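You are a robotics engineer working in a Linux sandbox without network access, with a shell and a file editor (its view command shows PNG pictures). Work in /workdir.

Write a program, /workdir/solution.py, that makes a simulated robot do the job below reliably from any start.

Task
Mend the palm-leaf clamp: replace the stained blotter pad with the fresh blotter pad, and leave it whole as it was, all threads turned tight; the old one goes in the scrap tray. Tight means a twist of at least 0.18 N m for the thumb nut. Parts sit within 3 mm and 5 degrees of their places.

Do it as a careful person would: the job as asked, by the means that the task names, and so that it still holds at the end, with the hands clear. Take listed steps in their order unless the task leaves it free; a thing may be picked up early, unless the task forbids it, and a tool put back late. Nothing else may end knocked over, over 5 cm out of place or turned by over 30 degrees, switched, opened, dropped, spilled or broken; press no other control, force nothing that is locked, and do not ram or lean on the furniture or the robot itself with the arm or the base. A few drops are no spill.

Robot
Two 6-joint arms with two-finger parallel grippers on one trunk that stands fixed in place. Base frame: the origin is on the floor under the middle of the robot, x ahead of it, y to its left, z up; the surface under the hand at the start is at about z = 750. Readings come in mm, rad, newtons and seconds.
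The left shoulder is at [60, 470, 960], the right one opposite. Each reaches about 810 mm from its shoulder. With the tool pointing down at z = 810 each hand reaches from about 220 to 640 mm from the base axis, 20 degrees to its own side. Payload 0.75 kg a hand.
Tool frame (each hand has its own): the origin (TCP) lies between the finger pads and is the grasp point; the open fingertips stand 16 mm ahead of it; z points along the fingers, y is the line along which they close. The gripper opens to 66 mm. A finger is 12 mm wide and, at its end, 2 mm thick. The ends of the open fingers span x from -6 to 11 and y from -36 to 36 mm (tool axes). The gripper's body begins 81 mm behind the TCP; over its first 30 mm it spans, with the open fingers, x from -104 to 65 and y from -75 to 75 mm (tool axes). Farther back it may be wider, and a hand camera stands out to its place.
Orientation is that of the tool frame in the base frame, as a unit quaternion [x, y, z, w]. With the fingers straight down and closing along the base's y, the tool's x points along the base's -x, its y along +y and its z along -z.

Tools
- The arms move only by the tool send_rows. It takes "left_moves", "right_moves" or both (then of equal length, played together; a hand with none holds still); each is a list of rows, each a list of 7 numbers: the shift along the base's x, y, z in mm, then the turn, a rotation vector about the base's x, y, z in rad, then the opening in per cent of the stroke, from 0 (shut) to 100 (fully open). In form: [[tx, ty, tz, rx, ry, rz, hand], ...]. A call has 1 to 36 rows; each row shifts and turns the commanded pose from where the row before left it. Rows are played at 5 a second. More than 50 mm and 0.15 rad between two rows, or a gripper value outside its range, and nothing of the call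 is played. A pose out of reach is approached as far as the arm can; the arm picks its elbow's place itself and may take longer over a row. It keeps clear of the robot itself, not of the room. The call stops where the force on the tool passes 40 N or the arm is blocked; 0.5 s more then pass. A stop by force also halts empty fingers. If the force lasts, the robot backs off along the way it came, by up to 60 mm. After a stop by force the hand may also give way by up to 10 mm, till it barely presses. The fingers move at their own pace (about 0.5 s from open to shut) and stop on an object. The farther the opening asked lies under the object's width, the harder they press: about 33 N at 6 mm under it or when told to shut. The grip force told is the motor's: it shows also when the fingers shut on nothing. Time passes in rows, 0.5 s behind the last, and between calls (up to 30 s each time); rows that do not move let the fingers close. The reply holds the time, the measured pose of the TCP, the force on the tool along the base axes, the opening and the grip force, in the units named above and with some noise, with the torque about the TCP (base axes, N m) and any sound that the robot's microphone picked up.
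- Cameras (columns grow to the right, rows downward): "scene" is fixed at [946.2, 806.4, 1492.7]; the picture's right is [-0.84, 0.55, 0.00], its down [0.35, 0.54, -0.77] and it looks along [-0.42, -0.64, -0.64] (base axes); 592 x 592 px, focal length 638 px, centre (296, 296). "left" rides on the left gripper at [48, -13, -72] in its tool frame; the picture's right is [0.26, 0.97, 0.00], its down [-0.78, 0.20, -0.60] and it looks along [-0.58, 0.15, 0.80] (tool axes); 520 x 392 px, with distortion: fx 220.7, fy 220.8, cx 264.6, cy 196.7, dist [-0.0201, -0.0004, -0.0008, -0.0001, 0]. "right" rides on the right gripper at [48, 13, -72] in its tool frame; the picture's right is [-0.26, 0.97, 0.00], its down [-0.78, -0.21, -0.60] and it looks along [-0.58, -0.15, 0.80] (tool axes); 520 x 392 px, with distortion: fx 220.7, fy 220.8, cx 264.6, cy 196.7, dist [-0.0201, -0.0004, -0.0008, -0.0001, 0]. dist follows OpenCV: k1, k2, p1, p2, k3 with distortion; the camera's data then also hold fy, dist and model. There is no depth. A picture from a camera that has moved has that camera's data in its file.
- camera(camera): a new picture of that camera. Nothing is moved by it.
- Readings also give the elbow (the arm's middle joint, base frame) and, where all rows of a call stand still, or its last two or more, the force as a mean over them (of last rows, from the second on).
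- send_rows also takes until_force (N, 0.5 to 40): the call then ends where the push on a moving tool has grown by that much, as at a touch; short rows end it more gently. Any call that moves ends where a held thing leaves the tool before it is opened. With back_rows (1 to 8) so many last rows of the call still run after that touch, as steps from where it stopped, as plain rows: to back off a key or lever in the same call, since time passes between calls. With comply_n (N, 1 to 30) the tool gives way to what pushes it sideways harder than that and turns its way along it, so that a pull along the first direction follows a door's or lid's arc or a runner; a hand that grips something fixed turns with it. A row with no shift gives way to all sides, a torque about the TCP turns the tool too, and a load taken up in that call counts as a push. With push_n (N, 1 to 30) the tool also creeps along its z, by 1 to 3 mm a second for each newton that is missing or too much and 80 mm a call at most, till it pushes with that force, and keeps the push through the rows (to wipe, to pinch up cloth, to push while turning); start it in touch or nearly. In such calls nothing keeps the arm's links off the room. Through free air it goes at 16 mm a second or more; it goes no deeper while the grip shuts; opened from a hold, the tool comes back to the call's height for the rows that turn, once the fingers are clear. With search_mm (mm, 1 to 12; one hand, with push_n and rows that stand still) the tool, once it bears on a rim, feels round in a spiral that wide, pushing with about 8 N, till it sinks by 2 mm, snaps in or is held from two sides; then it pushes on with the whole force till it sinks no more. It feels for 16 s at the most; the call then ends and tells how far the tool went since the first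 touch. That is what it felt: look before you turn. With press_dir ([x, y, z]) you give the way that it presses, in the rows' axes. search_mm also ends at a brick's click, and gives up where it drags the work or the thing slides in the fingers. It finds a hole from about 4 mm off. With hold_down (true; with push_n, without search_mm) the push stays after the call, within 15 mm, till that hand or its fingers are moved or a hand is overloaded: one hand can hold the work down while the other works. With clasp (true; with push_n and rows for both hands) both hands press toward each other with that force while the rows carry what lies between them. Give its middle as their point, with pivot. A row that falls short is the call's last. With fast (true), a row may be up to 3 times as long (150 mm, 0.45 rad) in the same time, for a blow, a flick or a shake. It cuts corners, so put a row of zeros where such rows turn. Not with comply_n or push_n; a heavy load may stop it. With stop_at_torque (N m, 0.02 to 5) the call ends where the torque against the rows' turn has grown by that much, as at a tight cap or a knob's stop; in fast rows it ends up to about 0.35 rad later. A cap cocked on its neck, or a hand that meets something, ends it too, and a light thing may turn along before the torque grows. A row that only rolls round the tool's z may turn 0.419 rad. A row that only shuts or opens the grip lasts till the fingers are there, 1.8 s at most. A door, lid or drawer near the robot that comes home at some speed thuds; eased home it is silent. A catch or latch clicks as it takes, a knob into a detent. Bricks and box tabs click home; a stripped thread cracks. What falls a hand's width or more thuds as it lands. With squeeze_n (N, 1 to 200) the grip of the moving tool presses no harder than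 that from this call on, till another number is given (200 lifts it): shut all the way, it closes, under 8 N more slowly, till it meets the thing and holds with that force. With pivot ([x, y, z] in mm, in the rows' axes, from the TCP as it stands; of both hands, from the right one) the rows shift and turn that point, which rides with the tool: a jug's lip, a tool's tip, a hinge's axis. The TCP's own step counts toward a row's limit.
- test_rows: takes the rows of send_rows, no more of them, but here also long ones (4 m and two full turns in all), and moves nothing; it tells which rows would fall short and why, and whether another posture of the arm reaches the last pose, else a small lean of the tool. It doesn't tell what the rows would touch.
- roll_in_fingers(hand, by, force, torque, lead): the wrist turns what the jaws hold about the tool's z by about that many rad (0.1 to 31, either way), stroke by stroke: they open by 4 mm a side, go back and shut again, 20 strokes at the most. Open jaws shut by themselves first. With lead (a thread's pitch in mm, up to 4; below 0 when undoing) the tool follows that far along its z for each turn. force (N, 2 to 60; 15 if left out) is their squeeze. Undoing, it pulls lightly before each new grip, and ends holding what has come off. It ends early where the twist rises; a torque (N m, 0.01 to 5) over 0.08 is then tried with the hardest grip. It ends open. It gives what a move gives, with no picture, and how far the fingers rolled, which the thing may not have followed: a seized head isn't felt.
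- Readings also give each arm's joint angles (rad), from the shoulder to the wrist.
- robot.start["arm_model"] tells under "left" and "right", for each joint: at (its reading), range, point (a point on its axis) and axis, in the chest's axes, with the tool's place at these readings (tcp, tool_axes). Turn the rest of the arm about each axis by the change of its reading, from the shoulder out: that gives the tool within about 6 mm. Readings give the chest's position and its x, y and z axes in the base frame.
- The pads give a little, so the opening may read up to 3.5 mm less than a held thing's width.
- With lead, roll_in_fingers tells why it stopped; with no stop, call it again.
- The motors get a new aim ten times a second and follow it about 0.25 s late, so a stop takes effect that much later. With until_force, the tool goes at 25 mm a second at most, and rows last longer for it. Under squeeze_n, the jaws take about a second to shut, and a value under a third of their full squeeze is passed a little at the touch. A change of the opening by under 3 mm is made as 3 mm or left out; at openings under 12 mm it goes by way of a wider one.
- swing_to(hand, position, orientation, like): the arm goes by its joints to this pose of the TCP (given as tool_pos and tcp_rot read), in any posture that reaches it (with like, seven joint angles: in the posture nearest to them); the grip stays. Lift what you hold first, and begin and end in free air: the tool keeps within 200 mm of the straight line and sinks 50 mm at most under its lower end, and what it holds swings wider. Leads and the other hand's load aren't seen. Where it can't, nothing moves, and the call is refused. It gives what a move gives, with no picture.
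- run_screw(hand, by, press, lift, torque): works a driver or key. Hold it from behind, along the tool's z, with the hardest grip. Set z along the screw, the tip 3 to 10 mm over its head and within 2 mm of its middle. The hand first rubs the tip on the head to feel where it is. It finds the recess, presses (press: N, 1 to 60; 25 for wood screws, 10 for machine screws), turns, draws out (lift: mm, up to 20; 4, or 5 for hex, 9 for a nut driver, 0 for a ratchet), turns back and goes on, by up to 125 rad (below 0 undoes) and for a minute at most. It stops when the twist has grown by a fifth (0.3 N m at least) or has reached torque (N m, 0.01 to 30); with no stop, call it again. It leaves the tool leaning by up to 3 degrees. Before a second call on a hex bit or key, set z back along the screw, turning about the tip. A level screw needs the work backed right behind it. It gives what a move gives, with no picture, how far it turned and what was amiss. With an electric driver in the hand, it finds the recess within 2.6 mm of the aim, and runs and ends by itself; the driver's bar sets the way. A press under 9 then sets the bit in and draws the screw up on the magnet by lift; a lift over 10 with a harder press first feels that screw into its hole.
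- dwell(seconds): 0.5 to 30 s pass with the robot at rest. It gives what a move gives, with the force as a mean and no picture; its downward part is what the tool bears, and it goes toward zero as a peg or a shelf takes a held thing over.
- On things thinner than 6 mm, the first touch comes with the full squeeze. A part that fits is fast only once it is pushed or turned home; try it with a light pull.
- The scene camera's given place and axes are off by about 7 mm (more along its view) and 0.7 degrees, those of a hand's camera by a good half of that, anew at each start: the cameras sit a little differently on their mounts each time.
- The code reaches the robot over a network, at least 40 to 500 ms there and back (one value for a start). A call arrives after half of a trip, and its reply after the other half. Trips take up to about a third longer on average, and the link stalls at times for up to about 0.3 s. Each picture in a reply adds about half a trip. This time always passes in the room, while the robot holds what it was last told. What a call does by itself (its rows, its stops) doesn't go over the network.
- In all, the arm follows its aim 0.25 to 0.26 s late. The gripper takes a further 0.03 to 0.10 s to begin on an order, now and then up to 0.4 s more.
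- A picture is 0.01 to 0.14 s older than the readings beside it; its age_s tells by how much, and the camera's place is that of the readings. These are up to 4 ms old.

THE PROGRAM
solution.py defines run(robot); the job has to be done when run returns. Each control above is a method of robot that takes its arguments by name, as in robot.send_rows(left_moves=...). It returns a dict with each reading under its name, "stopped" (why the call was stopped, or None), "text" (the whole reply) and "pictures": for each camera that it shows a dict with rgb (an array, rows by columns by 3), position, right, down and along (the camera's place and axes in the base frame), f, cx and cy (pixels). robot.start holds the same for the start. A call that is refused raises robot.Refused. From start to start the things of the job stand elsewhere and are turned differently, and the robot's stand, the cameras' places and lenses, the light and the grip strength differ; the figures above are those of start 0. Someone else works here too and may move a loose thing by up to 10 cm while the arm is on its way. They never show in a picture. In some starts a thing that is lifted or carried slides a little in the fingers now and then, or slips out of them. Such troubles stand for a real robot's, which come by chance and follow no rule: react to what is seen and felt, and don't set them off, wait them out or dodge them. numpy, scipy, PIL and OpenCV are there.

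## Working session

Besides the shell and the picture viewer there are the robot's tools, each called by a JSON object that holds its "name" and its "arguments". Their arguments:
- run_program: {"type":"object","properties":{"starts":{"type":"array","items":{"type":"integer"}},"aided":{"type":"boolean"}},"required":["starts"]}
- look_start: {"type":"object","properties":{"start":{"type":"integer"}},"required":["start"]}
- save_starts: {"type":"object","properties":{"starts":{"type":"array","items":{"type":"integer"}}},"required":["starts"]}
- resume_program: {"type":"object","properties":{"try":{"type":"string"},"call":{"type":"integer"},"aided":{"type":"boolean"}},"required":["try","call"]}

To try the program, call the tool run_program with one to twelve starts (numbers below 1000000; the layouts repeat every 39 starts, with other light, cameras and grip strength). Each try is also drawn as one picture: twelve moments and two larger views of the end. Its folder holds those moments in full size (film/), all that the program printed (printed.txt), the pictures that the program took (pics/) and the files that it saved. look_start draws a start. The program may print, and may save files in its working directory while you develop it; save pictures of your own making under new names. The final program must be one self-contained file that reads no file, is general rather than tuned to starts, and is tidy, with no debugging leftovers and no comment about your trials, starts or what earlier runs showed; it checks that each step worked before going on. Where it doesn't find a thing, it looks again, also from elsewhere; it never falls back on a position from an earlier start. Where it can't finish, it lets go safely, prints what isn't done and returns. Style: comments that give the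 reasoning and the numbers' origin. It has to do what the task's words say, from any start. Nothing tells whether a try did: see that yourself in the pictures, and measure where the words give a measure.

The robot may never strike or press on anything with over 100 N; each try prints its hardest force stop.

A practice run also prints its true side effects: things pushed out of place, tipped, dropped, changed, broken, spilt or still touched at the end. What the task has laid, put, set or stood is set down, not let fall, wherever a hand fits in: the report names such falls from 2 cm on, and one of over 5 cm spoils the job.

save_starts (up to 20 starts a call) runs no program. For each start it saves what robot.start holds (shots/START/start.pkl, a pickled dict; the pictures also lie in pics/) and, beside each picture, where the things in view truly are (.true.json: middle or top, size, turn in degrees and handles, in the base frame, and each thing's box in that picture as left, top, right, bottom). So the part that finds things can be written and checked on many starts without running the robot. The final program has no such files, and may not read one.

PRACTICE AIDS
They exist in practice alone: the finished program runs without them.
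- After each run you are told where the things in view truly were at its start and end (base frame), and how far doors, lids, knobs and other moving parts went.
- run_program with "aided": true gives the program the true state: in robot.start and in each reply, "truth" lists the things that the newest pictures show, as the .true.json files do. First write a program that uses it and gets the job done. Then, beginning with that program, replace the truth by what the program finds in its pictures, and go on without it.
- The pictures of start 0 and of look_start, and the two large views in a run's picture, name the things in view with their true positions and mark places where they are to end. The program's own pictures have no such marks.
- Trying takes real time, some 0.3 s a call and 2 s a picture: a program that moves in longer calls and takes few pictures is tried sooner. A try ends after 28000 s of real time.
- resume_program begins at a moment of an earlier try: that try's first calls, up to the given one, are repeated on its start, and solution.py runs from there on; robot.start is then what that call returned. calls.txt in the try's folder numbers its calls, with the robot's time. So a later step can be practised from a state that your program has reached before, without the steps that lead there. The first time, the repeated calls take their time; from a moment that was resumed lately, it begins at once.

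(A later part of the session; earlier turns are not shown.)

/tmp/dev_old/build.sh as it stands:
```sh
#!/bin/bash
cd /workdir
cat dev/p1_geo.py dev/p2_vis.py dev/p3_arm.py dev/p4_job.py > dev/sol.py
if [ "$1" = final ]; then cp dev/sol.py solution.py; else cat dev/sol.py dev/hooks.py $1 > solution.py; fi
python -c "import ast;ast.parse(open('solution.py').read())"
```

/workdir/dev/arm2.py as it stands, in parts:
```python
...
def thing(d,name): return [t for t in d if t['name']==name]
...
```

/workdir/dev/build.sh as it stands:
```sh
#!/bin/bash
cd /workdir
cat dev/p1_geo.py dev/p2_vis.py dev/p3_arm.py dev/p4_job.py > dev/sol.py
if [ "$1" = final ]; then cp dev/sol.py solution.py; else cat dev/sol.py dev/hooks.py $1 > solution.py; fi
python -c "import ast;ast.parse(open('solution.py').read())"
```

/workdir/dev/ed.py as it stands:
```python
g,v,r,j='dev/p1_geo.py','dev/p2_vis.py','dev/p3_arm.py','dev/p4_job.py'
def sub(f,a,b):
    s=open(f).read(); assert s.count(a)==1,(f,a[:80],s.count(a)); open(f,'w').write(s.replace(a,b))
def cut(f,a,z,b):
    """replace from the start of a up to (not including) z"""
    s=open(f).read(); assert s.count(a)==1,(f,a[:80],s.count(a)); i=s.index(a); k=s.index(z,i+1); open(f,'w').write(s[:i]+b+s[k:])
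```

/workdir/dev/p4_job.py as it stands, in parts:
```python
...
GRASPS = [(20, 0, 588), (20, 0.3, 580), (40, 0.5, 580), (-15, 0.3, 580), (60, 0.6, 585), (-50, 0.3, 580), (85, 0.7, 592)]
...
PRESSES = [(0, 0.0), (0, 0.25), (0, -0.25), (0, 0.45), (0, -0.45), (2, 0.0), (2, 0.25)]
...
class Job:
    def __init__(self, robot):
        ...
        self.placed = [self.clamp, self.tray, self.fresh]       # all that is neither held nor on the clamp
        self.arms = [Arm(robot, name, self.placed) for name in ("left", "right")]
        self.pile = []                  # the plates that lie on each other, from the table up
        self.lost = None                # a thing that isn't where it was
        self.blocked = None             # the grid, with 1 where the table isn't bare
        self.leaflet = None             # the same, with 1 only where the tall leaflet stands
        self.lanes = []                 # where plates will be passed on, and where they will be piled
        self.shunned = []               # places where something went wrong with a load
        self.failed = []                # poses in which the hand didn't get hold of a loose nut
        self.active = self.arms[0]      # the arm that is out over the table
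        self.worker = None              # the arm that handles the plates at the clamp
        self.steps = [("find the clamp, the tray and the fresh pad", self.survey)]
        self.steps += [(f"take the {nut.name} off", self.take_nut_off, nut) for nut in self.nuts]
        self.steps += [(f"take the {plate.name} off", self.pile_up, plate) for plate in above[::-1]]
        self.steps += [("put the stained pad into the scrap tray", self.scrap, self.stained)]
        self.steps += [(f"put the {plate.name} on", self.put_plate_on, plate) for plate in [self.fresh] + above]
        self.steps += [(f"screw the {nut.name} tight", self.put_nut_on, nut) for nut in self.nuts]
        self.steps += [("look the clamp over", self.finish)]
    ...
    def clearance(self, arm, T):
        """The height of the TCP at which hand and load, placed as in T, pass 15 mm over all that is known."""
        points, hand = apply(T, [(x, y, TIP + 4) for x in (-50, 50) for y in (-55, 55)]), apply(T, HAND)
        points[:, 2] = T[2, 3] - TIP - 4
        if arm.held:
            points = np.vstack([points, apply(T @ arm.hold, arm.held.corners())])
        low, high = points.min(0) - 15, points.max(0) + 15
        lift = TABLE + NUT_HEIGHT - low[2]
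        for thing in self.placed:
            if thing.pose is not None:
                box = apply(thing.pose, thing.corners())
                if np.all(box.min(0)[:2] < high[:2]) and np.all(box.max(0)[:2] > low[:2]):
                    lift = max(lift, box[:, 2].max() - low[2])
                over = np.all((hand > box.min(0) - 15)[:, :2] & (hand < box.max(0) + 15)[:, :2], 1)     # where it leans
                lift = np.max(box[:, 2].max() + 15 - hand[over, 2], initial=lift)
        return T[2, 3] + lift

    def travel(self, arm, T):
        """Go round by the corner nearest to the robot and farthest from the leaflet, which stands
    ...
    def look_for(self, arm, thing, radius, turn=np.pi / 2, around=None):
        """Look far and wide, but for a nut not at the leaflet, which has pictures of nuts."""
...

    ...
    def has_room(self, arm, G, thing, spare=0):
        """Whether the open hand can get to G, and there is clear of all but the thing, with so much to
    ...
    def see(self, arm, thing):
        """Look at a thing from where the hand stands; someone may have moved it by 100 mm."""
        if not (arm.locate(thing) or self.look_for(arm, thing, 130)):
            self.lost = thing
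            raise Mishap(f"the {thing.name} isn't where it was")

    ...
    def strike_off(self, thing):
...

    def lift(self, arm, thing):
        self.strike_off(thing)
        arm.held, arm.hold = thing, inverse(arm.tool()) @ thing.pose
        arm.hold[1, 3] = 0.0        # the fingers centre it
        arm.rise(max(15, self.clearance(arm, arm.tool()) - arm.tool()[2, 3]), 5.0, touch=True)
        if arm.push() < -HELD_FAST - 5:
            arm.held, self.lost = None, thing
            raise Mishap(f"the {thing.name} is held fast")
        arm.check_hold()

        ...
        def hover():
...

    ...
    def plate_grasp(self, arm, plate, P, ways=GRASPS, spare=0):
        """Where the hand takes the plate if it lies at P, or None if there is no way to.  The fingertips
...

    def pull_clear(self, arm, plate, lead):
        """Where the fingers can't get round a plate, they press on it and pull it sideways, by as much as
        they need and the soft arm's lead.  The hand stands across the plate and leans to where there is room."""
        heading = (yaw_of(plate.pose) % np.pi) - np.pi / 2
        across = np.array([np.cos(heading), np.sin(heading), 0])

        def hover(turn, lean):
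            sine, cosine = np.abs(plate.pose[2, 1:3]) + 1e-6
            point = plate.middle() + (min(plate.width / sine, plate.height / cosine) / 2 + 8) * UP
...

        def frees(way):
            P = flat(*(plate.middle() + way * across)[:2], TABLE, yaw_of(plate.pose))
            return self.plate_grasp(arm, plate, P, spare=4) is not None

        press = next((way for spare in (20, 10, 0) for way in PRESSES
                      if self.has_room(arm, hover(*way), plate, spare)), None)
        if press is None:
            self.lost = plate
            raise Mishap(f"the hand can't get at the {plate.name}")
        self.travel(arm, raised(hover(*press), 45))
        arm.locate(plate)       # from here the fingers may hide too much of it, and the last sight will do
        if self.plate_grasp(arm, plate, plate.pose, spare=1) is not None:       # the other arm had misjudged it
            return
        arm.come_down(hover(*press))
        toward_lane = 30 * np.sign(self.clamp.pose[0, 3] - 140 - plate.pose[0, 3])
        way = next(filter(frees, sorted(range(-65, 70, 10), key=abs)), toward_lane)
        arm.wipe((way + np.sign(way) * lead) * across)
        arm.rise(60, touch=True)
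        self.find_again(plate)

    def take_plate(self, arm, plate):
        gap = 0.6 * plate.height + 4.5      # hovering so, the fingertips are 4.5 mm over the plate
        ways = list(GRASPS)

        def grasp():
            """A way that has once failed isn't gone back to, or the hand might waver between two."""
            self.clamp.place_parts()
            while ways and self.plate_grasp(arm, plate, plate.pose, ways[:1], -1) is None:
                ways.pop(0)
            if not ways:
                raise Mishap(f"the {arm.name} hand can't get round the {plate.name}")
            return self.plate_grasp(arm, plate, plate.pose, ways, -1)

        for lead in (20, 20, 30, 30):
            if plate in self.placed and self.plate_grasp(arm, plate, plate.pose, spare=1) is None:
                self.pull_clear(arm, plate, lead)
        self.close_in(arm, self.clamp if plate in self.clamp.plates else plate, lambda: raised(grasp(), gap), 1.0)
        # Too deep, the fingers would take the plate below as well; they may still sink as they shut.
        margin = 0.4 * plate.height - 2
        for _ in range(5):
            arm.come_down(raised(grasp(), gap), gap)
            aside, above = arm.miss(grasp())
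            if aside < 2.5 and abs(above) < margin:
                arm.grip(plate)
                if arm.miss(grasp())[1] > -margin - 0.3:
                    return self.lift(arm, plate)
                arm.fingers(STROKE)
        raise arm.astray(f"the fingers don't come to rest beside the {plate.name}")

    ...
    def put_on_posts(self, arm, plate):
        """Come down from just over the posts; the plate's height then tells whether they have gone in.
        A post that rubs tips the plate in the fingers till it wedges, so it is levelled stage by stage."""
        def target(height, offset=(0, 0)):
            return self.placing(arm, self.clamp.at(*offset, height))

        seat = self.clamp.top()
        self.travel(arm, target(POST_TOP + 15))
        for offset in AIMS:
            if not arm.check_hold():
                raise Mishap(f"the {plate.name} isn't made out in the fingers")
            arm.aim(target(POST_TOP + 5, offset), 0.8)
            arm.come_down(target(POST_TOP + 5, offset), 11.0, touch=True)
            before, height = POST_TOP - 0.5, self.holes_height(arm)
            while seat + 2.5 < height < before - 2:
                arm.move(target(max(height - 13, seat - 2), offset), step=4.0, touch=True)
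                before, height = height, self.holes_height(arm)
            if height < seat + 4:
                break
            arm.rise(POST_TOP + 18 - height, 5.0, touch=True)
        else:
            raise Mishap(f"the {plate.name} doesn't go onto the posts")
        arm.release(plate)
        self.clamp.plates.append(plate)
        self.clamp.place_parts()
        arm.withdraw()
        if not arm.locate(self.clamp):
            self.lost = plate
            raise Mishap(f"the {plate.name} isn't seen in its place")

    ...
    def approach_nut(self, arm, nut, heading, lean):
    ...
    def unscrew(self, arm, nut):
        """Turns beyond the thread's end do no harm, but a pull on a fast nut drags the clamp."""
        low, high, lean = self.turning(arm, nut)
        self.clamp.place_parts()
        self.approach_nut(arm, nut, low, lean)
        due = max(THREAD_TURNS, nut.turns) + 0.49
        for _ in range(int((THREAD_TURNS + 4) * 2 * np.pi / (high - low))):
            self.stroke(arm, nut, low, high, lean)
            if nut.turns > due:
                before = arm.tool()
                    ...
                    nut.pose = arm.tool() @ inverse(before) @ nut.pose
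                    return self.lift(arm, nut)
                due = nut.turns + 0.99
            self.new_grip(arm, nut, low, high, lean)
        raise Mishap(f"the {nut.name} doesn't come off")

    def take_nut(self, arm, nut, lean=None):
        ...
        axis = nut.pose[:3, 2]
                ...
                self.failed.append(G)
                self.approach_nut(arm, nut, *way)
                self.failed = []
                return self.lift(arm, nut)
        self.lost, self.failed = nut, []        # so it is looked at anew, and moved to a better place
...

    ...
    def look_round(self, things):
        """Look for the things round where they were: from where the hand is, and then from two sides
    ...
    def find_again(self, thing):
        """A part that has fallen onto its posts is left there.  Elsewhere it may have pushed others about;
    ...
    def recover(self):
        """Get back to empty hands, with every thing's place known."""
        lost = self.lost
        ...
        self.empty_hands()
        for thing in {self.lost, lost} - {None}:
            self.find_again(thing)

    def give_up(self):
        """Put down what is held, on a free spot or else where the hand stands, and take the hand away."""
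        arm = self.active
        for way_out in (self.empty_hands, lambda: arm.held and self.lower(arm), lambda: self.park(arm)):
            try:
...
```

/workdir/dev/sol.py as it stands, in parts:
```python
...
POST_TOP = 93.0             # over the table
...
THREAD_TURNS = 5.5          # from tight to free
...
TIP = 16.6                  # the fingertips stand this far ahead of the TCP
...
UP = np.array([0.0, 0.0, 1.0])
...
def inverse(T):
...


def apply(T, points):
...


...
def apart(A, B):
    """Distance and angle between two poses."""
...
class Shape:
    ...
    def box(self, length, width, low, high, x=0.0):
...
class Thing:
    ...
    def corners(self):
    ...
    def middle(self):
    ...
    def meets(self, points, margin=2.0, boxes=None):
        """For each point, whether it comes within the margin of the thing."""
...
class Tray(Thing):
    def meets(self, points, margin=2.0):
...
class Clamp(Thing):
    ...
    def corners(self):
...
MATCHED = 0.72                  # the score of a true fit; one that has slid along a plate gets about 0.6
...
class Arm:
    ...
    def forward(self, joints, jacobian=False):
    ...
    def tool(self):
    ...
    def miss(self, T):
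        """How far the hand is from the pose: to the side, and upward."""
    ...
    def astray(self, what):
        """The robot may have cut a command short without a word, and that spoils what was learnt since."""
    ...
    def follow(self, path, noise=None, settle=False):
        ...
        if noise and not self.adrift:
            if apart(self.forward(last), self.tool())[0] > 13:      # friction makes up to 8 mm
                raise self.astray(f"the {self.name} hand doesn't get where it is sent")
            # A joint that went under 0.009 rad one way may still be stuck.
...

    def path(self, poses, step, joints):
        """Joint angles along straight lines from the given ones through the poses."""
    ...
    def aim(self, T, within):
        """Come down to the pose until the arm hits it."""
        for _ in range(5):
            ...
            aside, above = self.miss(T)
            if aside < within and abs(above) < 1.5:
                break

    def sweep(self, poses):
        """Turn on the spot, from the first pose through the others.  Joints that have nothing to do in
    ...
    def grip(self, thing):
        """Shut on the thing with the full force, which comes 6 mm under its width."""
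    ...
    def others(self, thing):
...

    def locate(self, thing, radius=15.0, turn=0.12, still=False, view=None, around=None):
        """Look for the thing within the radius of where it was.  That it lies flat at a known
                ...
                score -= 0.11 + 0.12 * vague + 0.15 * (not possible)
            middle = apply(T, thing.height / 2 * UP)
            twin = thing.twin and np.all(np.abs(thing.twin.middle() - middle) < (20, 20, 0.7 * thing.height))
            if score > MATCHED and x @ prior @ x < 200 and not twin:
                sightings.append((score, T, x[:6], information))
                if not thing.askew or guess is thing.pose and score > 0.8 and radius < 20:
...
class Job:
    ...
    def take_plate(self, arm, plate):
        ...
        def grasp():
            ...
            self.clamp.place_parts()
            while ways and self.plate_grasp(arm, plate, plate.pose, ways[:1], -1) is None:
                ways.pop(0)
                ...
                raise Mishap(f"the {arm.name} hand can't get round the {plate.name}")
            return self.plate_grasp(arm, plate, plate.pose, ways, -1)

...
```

View /workdir/v/a.png

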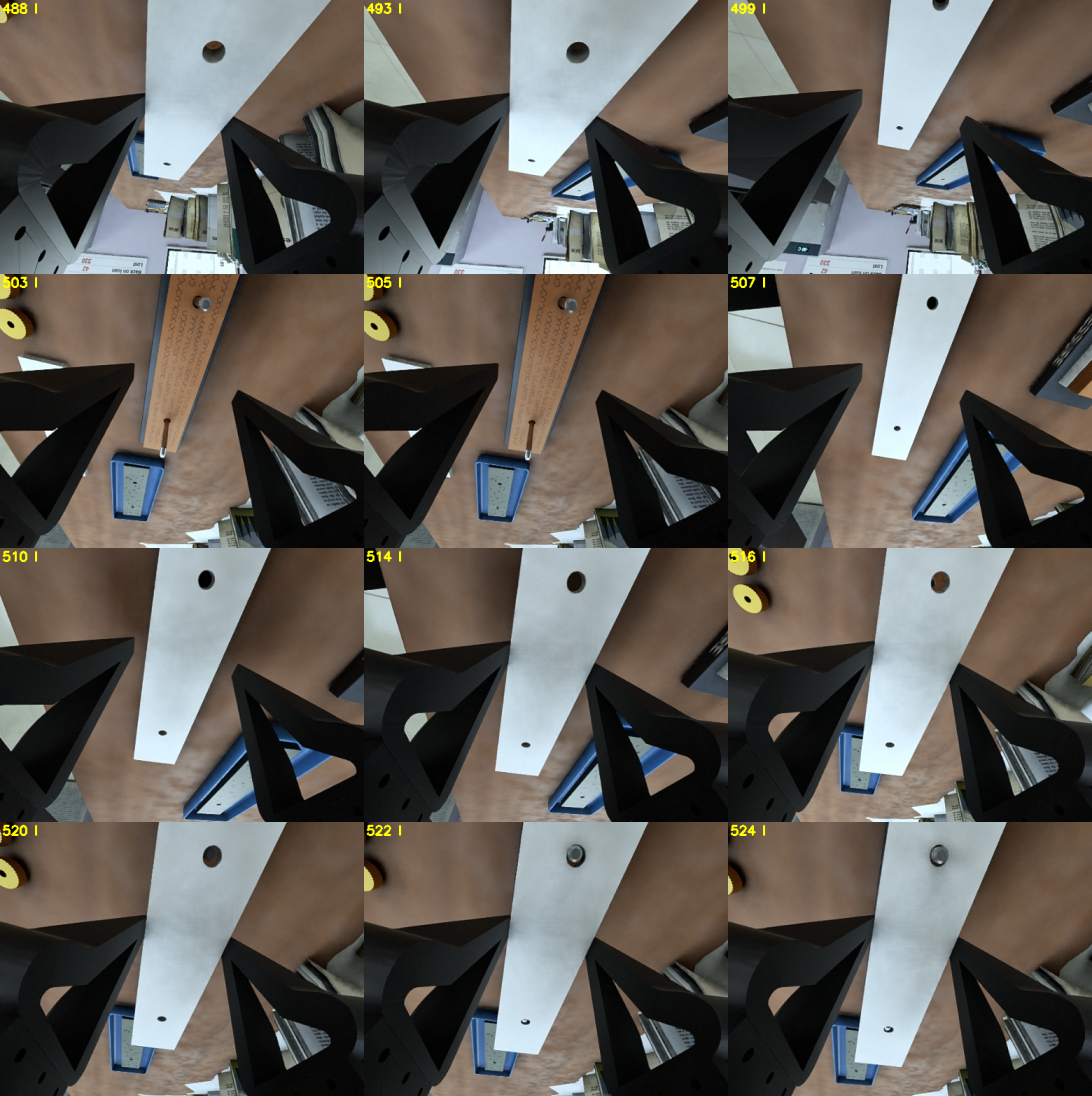

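```bash
cd /workdir && cat > /tmp/e1.py <<'EOF'
import sys; sys.path.insert(0,'dev')
from ed import *
# A
sub(r,'''            middle = apply(T, thing.height / 2 * UP)
            twin = thing.twin and np.all(np.abs(thing.twin.middle() - middle) < (20, 20, 0.7 * thing.height))
            if score > MATCHED and x @ prior @ x < 200 and not twin:
''','''            if score > MATCHED and x @ prior @ x < 200 and not self.taken(thing, T):
''')
sub(r,'''    def locate(self, thing, radius''','''    def taken(self, thing, T):
        """Whether another of its kind lies at T: in a glare, even the stained pad looks white."""
        return any(np.all(np.abs(other.middle() - apply(T, thing.height / 2 * UP)) < (20, 20, 0.7 * thing.height))
                   for other in self.others(thing) + [thing.twin] if type(other) is type(thing))

    def locate(self, thing, radius''')
# B
sub(j,'''        """Look at a thing from where the hand stands; someone may have moved it by 100 mm."""
        if not (arm.locate(thing) or self.look_for(arm, thing, 130)):
            self.lost = thing
''','''        """Look at a thing from where the hand stands.  If that fails, someone may have moved it by 100 mm,
        or the arm's errors have changed by four times as much as usual."""
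        if arm.locate(thing):
            return
        arm.doubt[:6, :6] += 0.004 ** 2 * np.eye(6)
        if not self.look_for(arm, thing, 130):
            self.lost = thing
''')
# C
sub(j,'''        points[:, 2] = T[2, 3] - TIP - 4
        if arm.held:
            points = np.vstack([points, apply(T @ arm.hold, arm.held.corners())])
''','''        points[:, 2], droop = T[2, 3] - TIP - 4, 0.0
        if arm.held:        # sliding in the fingers, it may pitch by 6 degrees
            points = np.vstack([points, apply(T @ arm.hold, arm.held.corners())])
            droop = 0.11 * np.linalg.norm(apply(arm.hold, arm.held.corners()), axis=1).max()
''')
sub(j,'''lift = max(lift, box[:, 2].max() - low[2])''','''lift = max(lift, box[:, 2].max() + droop - low[2])''')
sub(j,'''        self.travel(arm, target(POST_TOP + 15))
''','''        self.travel(arm, target(POST_TOP + 20))
''')
# D
sub(r,'''        """Come down to the pose until the arm hits it."""''','''        """Come down to the pose until the arm hits it.  Gives the miss to the side that is left."""''')
sub(r,'''            if aside < within and abs(above) < 1.5:
                break
''','''            if aside < within and abs(above) < 1.5:
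                break
        return aside
''')
sub(j,'''            arm.aim(target(POST_TOP + 5, offset), 0.8)
''','''            if arm.aim(target(POST_TOP + 5, offset), 0.8) > 5:
                raise arm.astray(f"the {plate.name} doesn't get over the posts")
''')
# F
sub(r,'''            if apart(self.forward(last), self.tool())[0] > 13:      # friction makes up to 8 mm
''','''            aside, above = self.miss(self.forward(last))
            if aside > 12 or abs(above) > 22:       # friction makes up to 8 mm, and 17 in height at full stretch
''')
# G
sub(j,'''        """Turns beyond the thread's end do no harm, but a pull on a fast nut drags the clamp."""''',
'''        """A pull on a fast nut drags the clamp, and a free one may fall when the fingers take a new grip."""''')
sub(j,'''        due = max(THREAD_TURNS, nut.turns) + 0.49
''','''        due = THREAD_TURNS - 0.01
''')
sub(j,'''                due = nut.turns + 0.99
''','''                due = nut.turns + 0.49
''')
# E
sub(j,'''        self.failed = []                # poses in which the hand didn't get hold of a loose nut
''','''        self.failed = []                # where the hand has failed to get hold of the thing that it is after
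''')
sub(j,'''        self.strike_off(thing)
        arm.held, arm.hold = thing, inverse(arm.tool()) @ thing.pose
''','''        self.strike_off(thing)
        self.failed = []
        arm.held, arm.hold = thing, inverse(arm.tool()) @ thing.pose
''')
sub(j,'''                self.approach_nut(arm, nut, *way)
                self.failed = []
''','''                self.approach_nut(arm, nut, *way)
''')
sub(j,'''    def pull_clear(self, arm, plate, lead):''','''    def pull_clear(self, arm, plate, spare, lead):''')
sub(j,'''            return self.plate_grasp(arm, plate, P, spare=4) is not None

        press = next((way for spare in (20, 10, 0) for way in PRESSES
                      if self.has_room(arm, hover(*way), plate, spare)), None)
''','''            return self.plate_grasp(arm, plate, P, spare=spare + 3) is not None

        press = next((way for room in (20, 10, 0) for way in PRESSES
                      if self.has_room(arm, hover(*way), plate, room)), None)
''')
sub(j,'''        if self.plate_grasp(arm, plate, plate.pose, spare=1) is not None:       # the other arm had misjudged it
''','''        if self.plate_grasp(arm, plate, plate.pose, spare=spare) is not None:       # the other arm had misjudged it
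''')
sub(j,'''        ways = list(GRASPS)

''','''        ways = list(GRASPS)
        spare = (1, 6, 11)[len(self.failed) % 3 * plate.askew]      # a finger may have landed on what it leans on
        self.failed.append(plate.pose)

''')
sub(j,'''            if plate in self.placed and self.plate_grasp(arm, plate, plate.pose, spare=1) is None:
                self.pull_clear(arm, plate, lead)
''','''            if plate in self.placed and self.plate_grasp(arm, plate, plate.pose, spare=spare) is None:
                self.pull_clear(arm, plate, spare, lead)
''')
sub(j,'''        """Get back to empty hands, with every thing's place known."""''','''        """Get back to empty hands, with every thing's place known.  Where a grip has failed, what lies round
        about is seen anew, for the arm that saw it last may disagree with this one."""''')
sub(j,'''        for thing in {self.lost, lost} - {None}:
            self.find_again(thing)
''','''        for thing in {self.lost, lost} - {None}:
            self.find_again(thing)
        near = [thing for T in self.failed[-1:] for thing in self.placed
                if thing.meets(T[None, :3, 3], 70).any() and thing not in self.pile[:-1] and not thing.askew]
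        if near:
            self.look_round(near)
''')
EOF
python /tmp/e1.py && grep -n "failed" dev/p4_job.py && cat dev/mock.py | head -120; cat dev/smoke.py; cat dev/chaos.py
```

```text
51:        self.failed = []                # where the hand has failed to get hold of the thing that it is after
316:        self.failed = []
434:        spare = (1, 6, 11)[len(self.failed) % 3 * plate.askew]      # a finger may have landed on what it leans on
435:        self.failed.append(plate.pose)
438:            """A way that has once failed isn't gone back to, or the hand might waver between two."""
635:            if all(np.any(np.greater(apart(G, T), (8, 0.1))) for T in self.failed) and self.has_room(arm, G, nut, spare):
636:                self.failed.append(G)
639:        self.lost, self.failed = nut, []        # so it is looked at anew, and moved to a better place
830:        """Get back to empty hands, with every thing's place known.  Where a grip has failed, what lies round
838:        near = [thing for T in self.failed[-1:] for thing in self.placed
"""Crude kinematic mock (no vision) that shakes out plain errors in the job logic.  mock.py START [slip-call ...]"""
import sys,pickle,json,glob,types; sys.path.insert(0,'/workdir/dev')
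import sol
from sol import *
np.set_printoptions(precision=1,suppress=True,linewidth=200)
class Refused(Exception): pass
class Rob:
    Refused=Refused
    def __init__(s,n,slips=(),verbose=False):
        s.start=pickle.load(open(f'/workdir/shots/{n}/start.pkl','rb')); s.r=dict(s.start); s.n=0; s.t=0; s.slips=list(slips); s.carry=0; s.v=verbose
        tr={t['name']:t for t in json.load(open(glob.glob(f'/workdir/shots/{n}/pics/*scene*.true.json')[0]))['things']}
        for f in glob.glob(f'/workdir/shots/{n}/pics/*.true.json'):
            tr.update({t['name']:t for t in json.load(open(f))['things']})
        P=lambda k:flat(*tr[k]['centre'][:2],TABLE,np.radians(tr[k]['yaw'])%np.pi)
        C=P('clamp bed'); s.W={'clamp':C,'fresh pad':P('fresh blotter pad'),'scrap tray':P('scrap tray')}
        for k,z in(('stained pad',38),('pale bundle',48),('top pad',61),('board',71)): s.W[k]=raised(C,z)
        s.W['left nut']=C@pose(p=(65,0,87)); s.W['right nut']=C@pose(p=(-65,0,87))
        s.H={'stained pad':10,'fresh pad':10,'top pad':10,'pale bundle':13,'board':16,'left nut':16,'right nut':16}
        s.turns={'left nut':0.,'right nut':0.}; s.A={k:Arm(s,k,[]) for k in('left','right')}; s.cmd={k:a.home for k,a in s.A.items()}; s.q={k:a.zero for k,a in s.A.items()}; s.held={'left':None,'right':None}
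    def fall(s,k):
        P=s.W[k]; z=TABLE
        for o,Q in s.W.items():
            d=np.abs(apply(inverse(Q),P[:3,3]))
            if o==k or Q[2,3]>P[2,3]+2: continue
            if o=='scrap tray' and d[0]<145 and d[1]<50: z=max(z,TABLE+4)
            elif o=='clamp' and d[0]<145 and d[1]<35: z=max(z,TABLE+38)
            elif o in s.H and 'nut' not in o and d[0]<125 and d[1]<35: z=max(z,Q[2,3]+s.H[o])
        if 'nut' in k and k in s.turns: return
        s.W[k]=flat(*P[:2,3],z,yaw_of(P))
    def goto(s,h,T,op):
        a=s.A[h]; q=a.solve(T,s.q[h],605); lag=np.array([0,.018,.006,0,0,0]); old=a.forward(s.q[h]); q=q+lag; R=a.forward(q); Mz=0; F=0; stop=None
        if s.held[h]:
            k,H=s.held[h]
            if op>(20 if 'nut' in k else 48): s.held[h]=None; s.fall(k); s.v and k not in s.turns and print('  put',k,s.W[k][:3,3])
            elif k in s.turns:
                d=rotvec(R[:3,:3]@old[:3,:3].T)[2]; s.turns[k]+=d/2/np.pi; Mz=.05*(d<0)+max(0,-s.turns[k])*6.28*.155
                s.W[k][2,3]=837+np.clip(s.turns[k],0,5.5)
                if s.turns[k]>5.9 and abs(d)<.03 and (R@H)[2,3]>s.W[k][2,3]+3: del s.turns[k]; s.W[k]=R@H
                elif (R@H)[2,3]>s.W[k][2,3]+3: F=-14; R=R.copy(); R[2,3]=old[2,3]; q=a.solve(R,q,605)
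                elif abs(d)>.03 or R[2,3]<old[2,3]-.3: s.held[h]=(k,inverse(R)@s.W[k])
            else:
                s.W[k]=R@H
                if 'nut' in k and s.W[k][2,3]<841.5 and R[2,3]<old[2,3] and any(np.linalg.norm(apply(s.W['clamp'],(x,0,90))-s.W[k][:3,3])<4 for x in(65,-65)): s.turns[k]=5.
                s.carry+=1
                if s.slips and s.carry==s.slips[0]: s.slips.pop(0); s.held[h]=None; s.fall(k); stop='the held thing left the tool'; print('  SLIP',k,s.W[k][:3,3])
        elif op<48:
            for k,hh in s.H.items():
                p=apply(inverse(s.W[k]),apply(R,(0,0,14)))
                if 0<p[2]<hh and abs(p[1])<6 and abs(p[0])<(8 if 'nut' in k else 120) and op<(20 if 'nut' in k else 48): s.held[h]=(k,inverse(R)@s.W[k])
        s.q[h]=q; s.cmd[h]=T; g=op if not s.held[h] else 26 if 'nut' in s.held[h][0] else 53 if s.held[h][0]=='board' else 49
        s.r=dict(s.r); s.r.update({h+'_tool_pos':R[:3,3],h+'_tcp_rot':Rotation.from_matrix(R[:3,:3]).as_quat(),h+'_joint angles':np.insert(q,2,0),h+'_finger_gap':g,h+'_ft_force':[0,0,F],h+'_moment':[0,0,Mz],'stopped':stop})
        if stop: s.cmd[h]=R
        s.op=op; return stop
    def send_rows(s,**k):
        (h,rows),=[(n[:-6],v) for n,v in k.items() if n.endswith('_moves')]; s.n+=1; s.t+=.9+.2*len(rows)
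        assert 0<len(rows)<=36
        for r in rows:
            T=s.cmd[h]; turn=np.linalg.norm(r[3:6]); assert np.linalg.norm(r[:3])<=50 and (turn<=.15 or turn<=.419 and np.linalg.norm(np.cross(r[3:6],T[:3,2]))<.02 and np.linalg.norm(r[:3])<2),r
            if s.goto(h,pose(rot(r[3:6])@T[:3,:3],T[:3,3]+r[:3]),r[6]*.66): break
        return s.r
    def swing_to(s,hand,position,orientation,like):
        s.n+=1; s.t+=3; s.goto(hand,pose(Rotation.from_quat(orientation).as_matrix(),position),s.r[hand+'_finger_gap']-8*bool(s.held[hand])); return s.r
class V:
    def __init__(s,j): s.joints=j
    def from_above(s,c,cam,xs,ys,z):
        x,y=np.meshgrid(xs,ys); return np.where(x<165,-1.,1.)
def view(self,p=None): self.robot.n+=1; self.robot.t+=.5; return V(self.read_joints())
def locate(self,thing,radius=15.,turn=.12,still=False,view=None,around=None):
    view=view or self.view(); P=self.robot.W[thing.name]; around=thing.pose[:2,3] if around is None else around
    if np.abs(P[:2,3]-around).max()>radius or (not thing.askew and abs(P[2,3]-thing.rest)>5): return False
    thing.pose=P.copy(); return True
def check_hold(self):
    if not self.grips(self.held): raise Mishap('left the fingers')
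    self.hold=inverse(self.tool())@self.robot.W[self.held.name]; return True
Arm.view,Arm.locate,Arm.check_hold=view,locate,check_hold
sol.on_posts=lambda v,c,cl:cl.pose; sol.find_mount=lambda v,n:n
if __name__=='__main__':
    r=Rob(int(sys.argv[1]),map(int,sys.argv[2:]),True); run(r); print(r.n,round(r.t),r.carry,r.turns,{k:P[:3,3] for k,P in r.W.items()})
"""Runs the hooked solution.py under runpy on a robot that refuses everything: shakes out hook errors."""
import runpy,pickle,os
os.makedirs('/tmp/smoke',exist_ok=True); g=runpy.run_path('/workdir/solution.py'); os.chdir('/tmp/smoke')
class R:
    class Refused(Exception): pass
    start=pickle.load(open('/workdir/shots/0/start.pkl','rb'))
    def __getattr__(s,n):
        def f(**k): raise R.Refused('no')
        return f
g['run'](R())

# ======== practice only: open the fingers in mid-carry, to see how things land and whether they are got back
_C=dict(trig=None,done=set(),rng=None,stop_after='put the stained pad into the scrap tray')
def _truth(rob,tag):
    for cam in ('scene',):
        t=rob.camera(camera=cam).get('truth') or []
    _d('   '+tag,[(x['name'],x['centre'],x.get('yaw'),x.get('tilt')) for x in t if 'centre' in x and 'book' not in x['name'] and x['name'] not in('leaflet','dark leaf bundle','scrap tray')])
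_lift=Job.lift
def lift(self,arm,thing):
    if _C['rng'] is None: _C['rng']=np.random.default_rng(int(abs(self.arms[0].home[0,3])*1000)+_SEED)
    on=thing in self.clamp.plates or thing in self.clamp.nuts
    _C['trig']=None; _lift(self,arm,thing)
    if on and thing.name not in _C['done'] and _C['rng'].random()<_P[isinstance(thing,Nut)]:
        _C['trig']=_C['rng'].uniform(10,90); _C['done'].add(thing.name); _C['thing']=thing
Job.lift=lift
_SEED=3; _P=(.7,.5)
_ga=_Rob.__getattr__
def _ga2(s,n):
    f=_ga(s,n)
    if n!='send_rows': return f
    def g(**k):
        if _C['trig'] is None: return f(**k)
        key=[x for x in k if x.endswith('_moves')][0]; rows=k[key]
        for i,r in enumerate(rows):
            d=np.hypot(*r[:2])
            if d>_C['trig'] and d>5:
                a=_C['trig']/d; _C['trig']=None
                new=rows[:i]+[[a*x for x in r[:6]]+[r[6]]]+[[.7*x for x in r[:6]]+[min(100,r[6]+45)],[0]*6+[min(100,r[6]+45)]]
                rep=dict(f(**{key:new})); rep['stopped']='CHAOS '+_C['thing'].name; _truth(s,'FELL '+_C['thing'].name); return rep
            _C['trig']-=d
        return f(**k)
    return g
_Rob.__getattr__=_ga2
_att2=Job.attempt
def attempt(self,step,*things):
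    name=self.steps[0][0]
    try: _att2(self,step,*things)
    except Failure as f:
        print('STEP FAILED',name,f); _truth(self.robot,'LEFT')
        if self.active.held or self.blocked is None: raise
        self.lost=None
        for t in self.placed: t.askew=False
        if things and things[0] in self.clamp.plates+self.clamp.nuts: raise
    if name==_C['stop_after']: del self.steps[1:]
Job.attempt=attempt
```

```bash
cd /workdir && cat > /tmp/e2.py <<'EOF'
import sys; sys.path.insert(0,'dev')
from ed import *
sub(j,'''plate.pose, ways[:1], -1) is None:''','''plate.pose, ways[:1], spare - 2) is None:''')
sub(j,'''            return self.plate_grasp(arm, plate, plate.pose, ways, -1)''','''            return self.plate_grasp(arm, plate, plate.pose, ways, spare - 2)''')
EOF
python /tmp/e2.py && dev/build.sh && python dev/smoke.py 2>&1 | tail -3; awk 'length>122{print FILENAME":"FNR": "length}' dev/p[1-4]_*.py; for s in 0 1 4 12 2 14 30 11 22 29; do (timeout 500 python dev/mock.py $s 2>&1 | grep -v "  put" | cut -c1-330 | tail -3) ; done
```

```text
#0 On the way out: no.
#0 On the way out: no.
END None
658 1264 843 {'left nut': np.float64(-0.2827457196369846), 'right nut': np.float64(-0.3025136980860164)} {'clamp': array([410.,  65., 750.]), 'fresh pad': array([409.9,  65.5, 788. ]), 'scrap tray': array([ 380., -275.,  750.]), 'stained pad': array([ 381.1, -274.7,  754. ]), 'pale bundle': array([410. ,  65.4, 798. ]), 'top pad
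662 1269 843 {'left nut': np.float64(-0.28269499191084707), 'right nut': np.float64(-0.2997689083142283)} {'clamp': array([460., 115., 750.]), 'fresh pad': array([459.8, 115.5, 788. ]), 'scrap tray': array([ 430., -225.,  750.]), 'stained pad': array([ 430.9, -224.7,  754. ]), 'pale bundle': array([459.9, 115.5, 798. ]), 'top pa
551 1003 825 {'left nut': np.float64(-0.28274050679354534), 'right nut': np.float64(-0.282639028832058)} {'clamp': array([410., 115., 750.]), 'fresh pad': array([409.8, 115.6, 788. ]), 'scrap tray': array([ 380., -225.,  750.]), 'stained pad': array([ 381.1, -224.6,  754. ]), 'pale bundle': array([409.9, 115.5, 798. ]), 'top pad
542 1011 810 {'left nut': np.float64(-0.2828715214289783), 'right nut': np.float64(-0.28262845712229645)} {'clamp': array([410.,  15., 750.]), 'fresh pad': array([409.8,  15.6, 788. ]), 'scrap tray': array([ 380., -325.,  750.]), 'stained pad': array([ 380.6, -324.7,  754. ]), 'pale bundle': array([409.8,  15.5, 798. ]), 'top pa
659 1270 843 {'left nut': np.float64(-0.2826742008639637), 'right nut': np.float64(-0.3028773258129773)} {'clamp': array([510., 115., 750.]), 'fresh pad': array([510. , 115.4, 788. ]), 'scrap tray': array([ 480., -225.,  750.]), 'stained pad': array([ 480.9, -224.7,  754. ]), 'pale bundle': array([509.9, 115.4, 798. ]), 'top pad
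660 1274 867 {'left nut': np.float64(-0.2827174730513444), 'right nut': np.float64(-0.3018471639042274)} {'clamp': array([460.,  65., 750.]), 'fresh pad': array([460. ,  65.5, 788. ]), 'scrap tray': array([ 430., -275.,  750.]), 'stained pad': array([ 431.1, -274.8,  754. ]), 'pale bundle': array([459.9,  65.5, 798. ]), 'top pad
550 997 821 {'left nut': np.float64(-0.28275186749165326), 'right nut': np.float64(-0.2827599941683716)} {'clamp': array([410., 165., 750.]), 'fresh pad': array([409.8, 165.5, 788. ]), 'scrap tray': array([ 380., -175.,  750.]), 'stained pad': array([ 381.1, -174.4,  754. ]), 'pale bundle': array([409.7, 165.5, 798. ]), 'top pad
657 1258 812 {'left nut': np.float64(-0.2827432116353964), 'right nut': np.float64(-0.3005602738087528)} {'clamp': array([510., 165., 750.]), 'fresh pad': array([509.8, 165.6, 788. ]), 'scrap tray': array([ 480., -175.,  750.]), 'stained pad': array([ 480.4, -174.6,  754. ]), 'pale bundle': array([509.8, 165.6, 798. ]), 'top pad
523 954 708 {'left nut': np.float64(-0.28279705361823976), 'right nut': np.float64(-0.28254858430015756)} {'clamp': array([410., -35., 750.]), 'fresh pad': array([410. , -35.6, 788. ]), 'scrap tray': array([ 380., -375.,  750.]), 'stained pad': array([ 380.6, -374.9,  754. ]), 'pale bundle': array([409.9, -35.4, 798. ]), 'top pa
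549 998 810 {'left nut': np.float64(-0.28277067843801856), 'right nut': np.float64(-0.2827352091219875)} {'clamp': array([460., 165., 750.]), 'fresh pad': array([459.6, 165.4, 788. ]), 'scrap tray': array([ 430., -175.,  750.]), 'stained pad': array([ 430.6, -174.5,  754. ]), 'pale bundle': array([459.8, 165.5, 798. ]), 'top pad
```

```bash
cd /workdir && for a in "0 60 200 420" "2 130 300 500" "22 90 250 400"; do (timeout 500 python dev/mock.py $a 2>&1 | grep -v "  put" | cut -c1-200 | tail -8) ; done; mkdir -p bak14 && cp dev/p[1-4]_*.py bak14/
```

```text
Trying again: the right nut isn't where it was.
Trying again: the right nut isn't where it was.
Trying again: the right nut isn't where it was.
Trying again: the right nut isn't where it was.
Trying again: the right nut isn't where it was.
Trying again: the right nut isn't where it was.
Giving up: 10 tries weren't enough.  Not done: take the right nut off; take the board off; take the top pad off; take the pale bundle off; put the stained pad into the scrap tray; put the fresh pad on
336 604 60 {} {'clamp': array([410.,  65., 750.]), 'fresh pad': array([ 494., -174.,  750.]), 'scrap tray': array([ 380., -275.,  750.]), 'stained pad': array([410.,  65., 788.]), 'pale bundle': array
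  SLIP board [400.5 113.9 750. ]
Trying again: the left arm was stopped (the held thing left the tool).
  SLIP pale bundle [510.4 114.5 798. ]
Trying again: the left arm was stopped (the held thing left the tool).
  SLIP fresh pad [ 585.1 -256.1  750. ]
Trying again: the right arm was stopped (the held thing left the tool).
729 1403 956 {'left nut': np.float64(-0.28266292652134006), 'right nut': np.float64(-0.3028020988128735)} {'clamp': array([510., 115., 750.]), 'fresh pad': array([509.9, 115.4, 788. ]), 'scrap tray': 
  SLIP right nut [ 260.4 -104.2  750. ]
Trying again: the right arm was stopped (the held thing left the tool).
  SLIP pale bundle [410.4 -34.4 798. ]
Trying again: the right arm was stopped (the held thing left the tool).
  SLIP fresh pad [ 498.5 -367.   750. ]
Trying again: the right arm was stopped (the held thing left the tool).
587 1080 811 {'left nut': np.float64(-0.28279705361823976), 'right nut': np.float64(-0.2825137865026105)} {'clamp': array([410., -35., 750.]), 'fresh pad': array([409.9, -35.4, 788. ]), 'scrap tray': 
```

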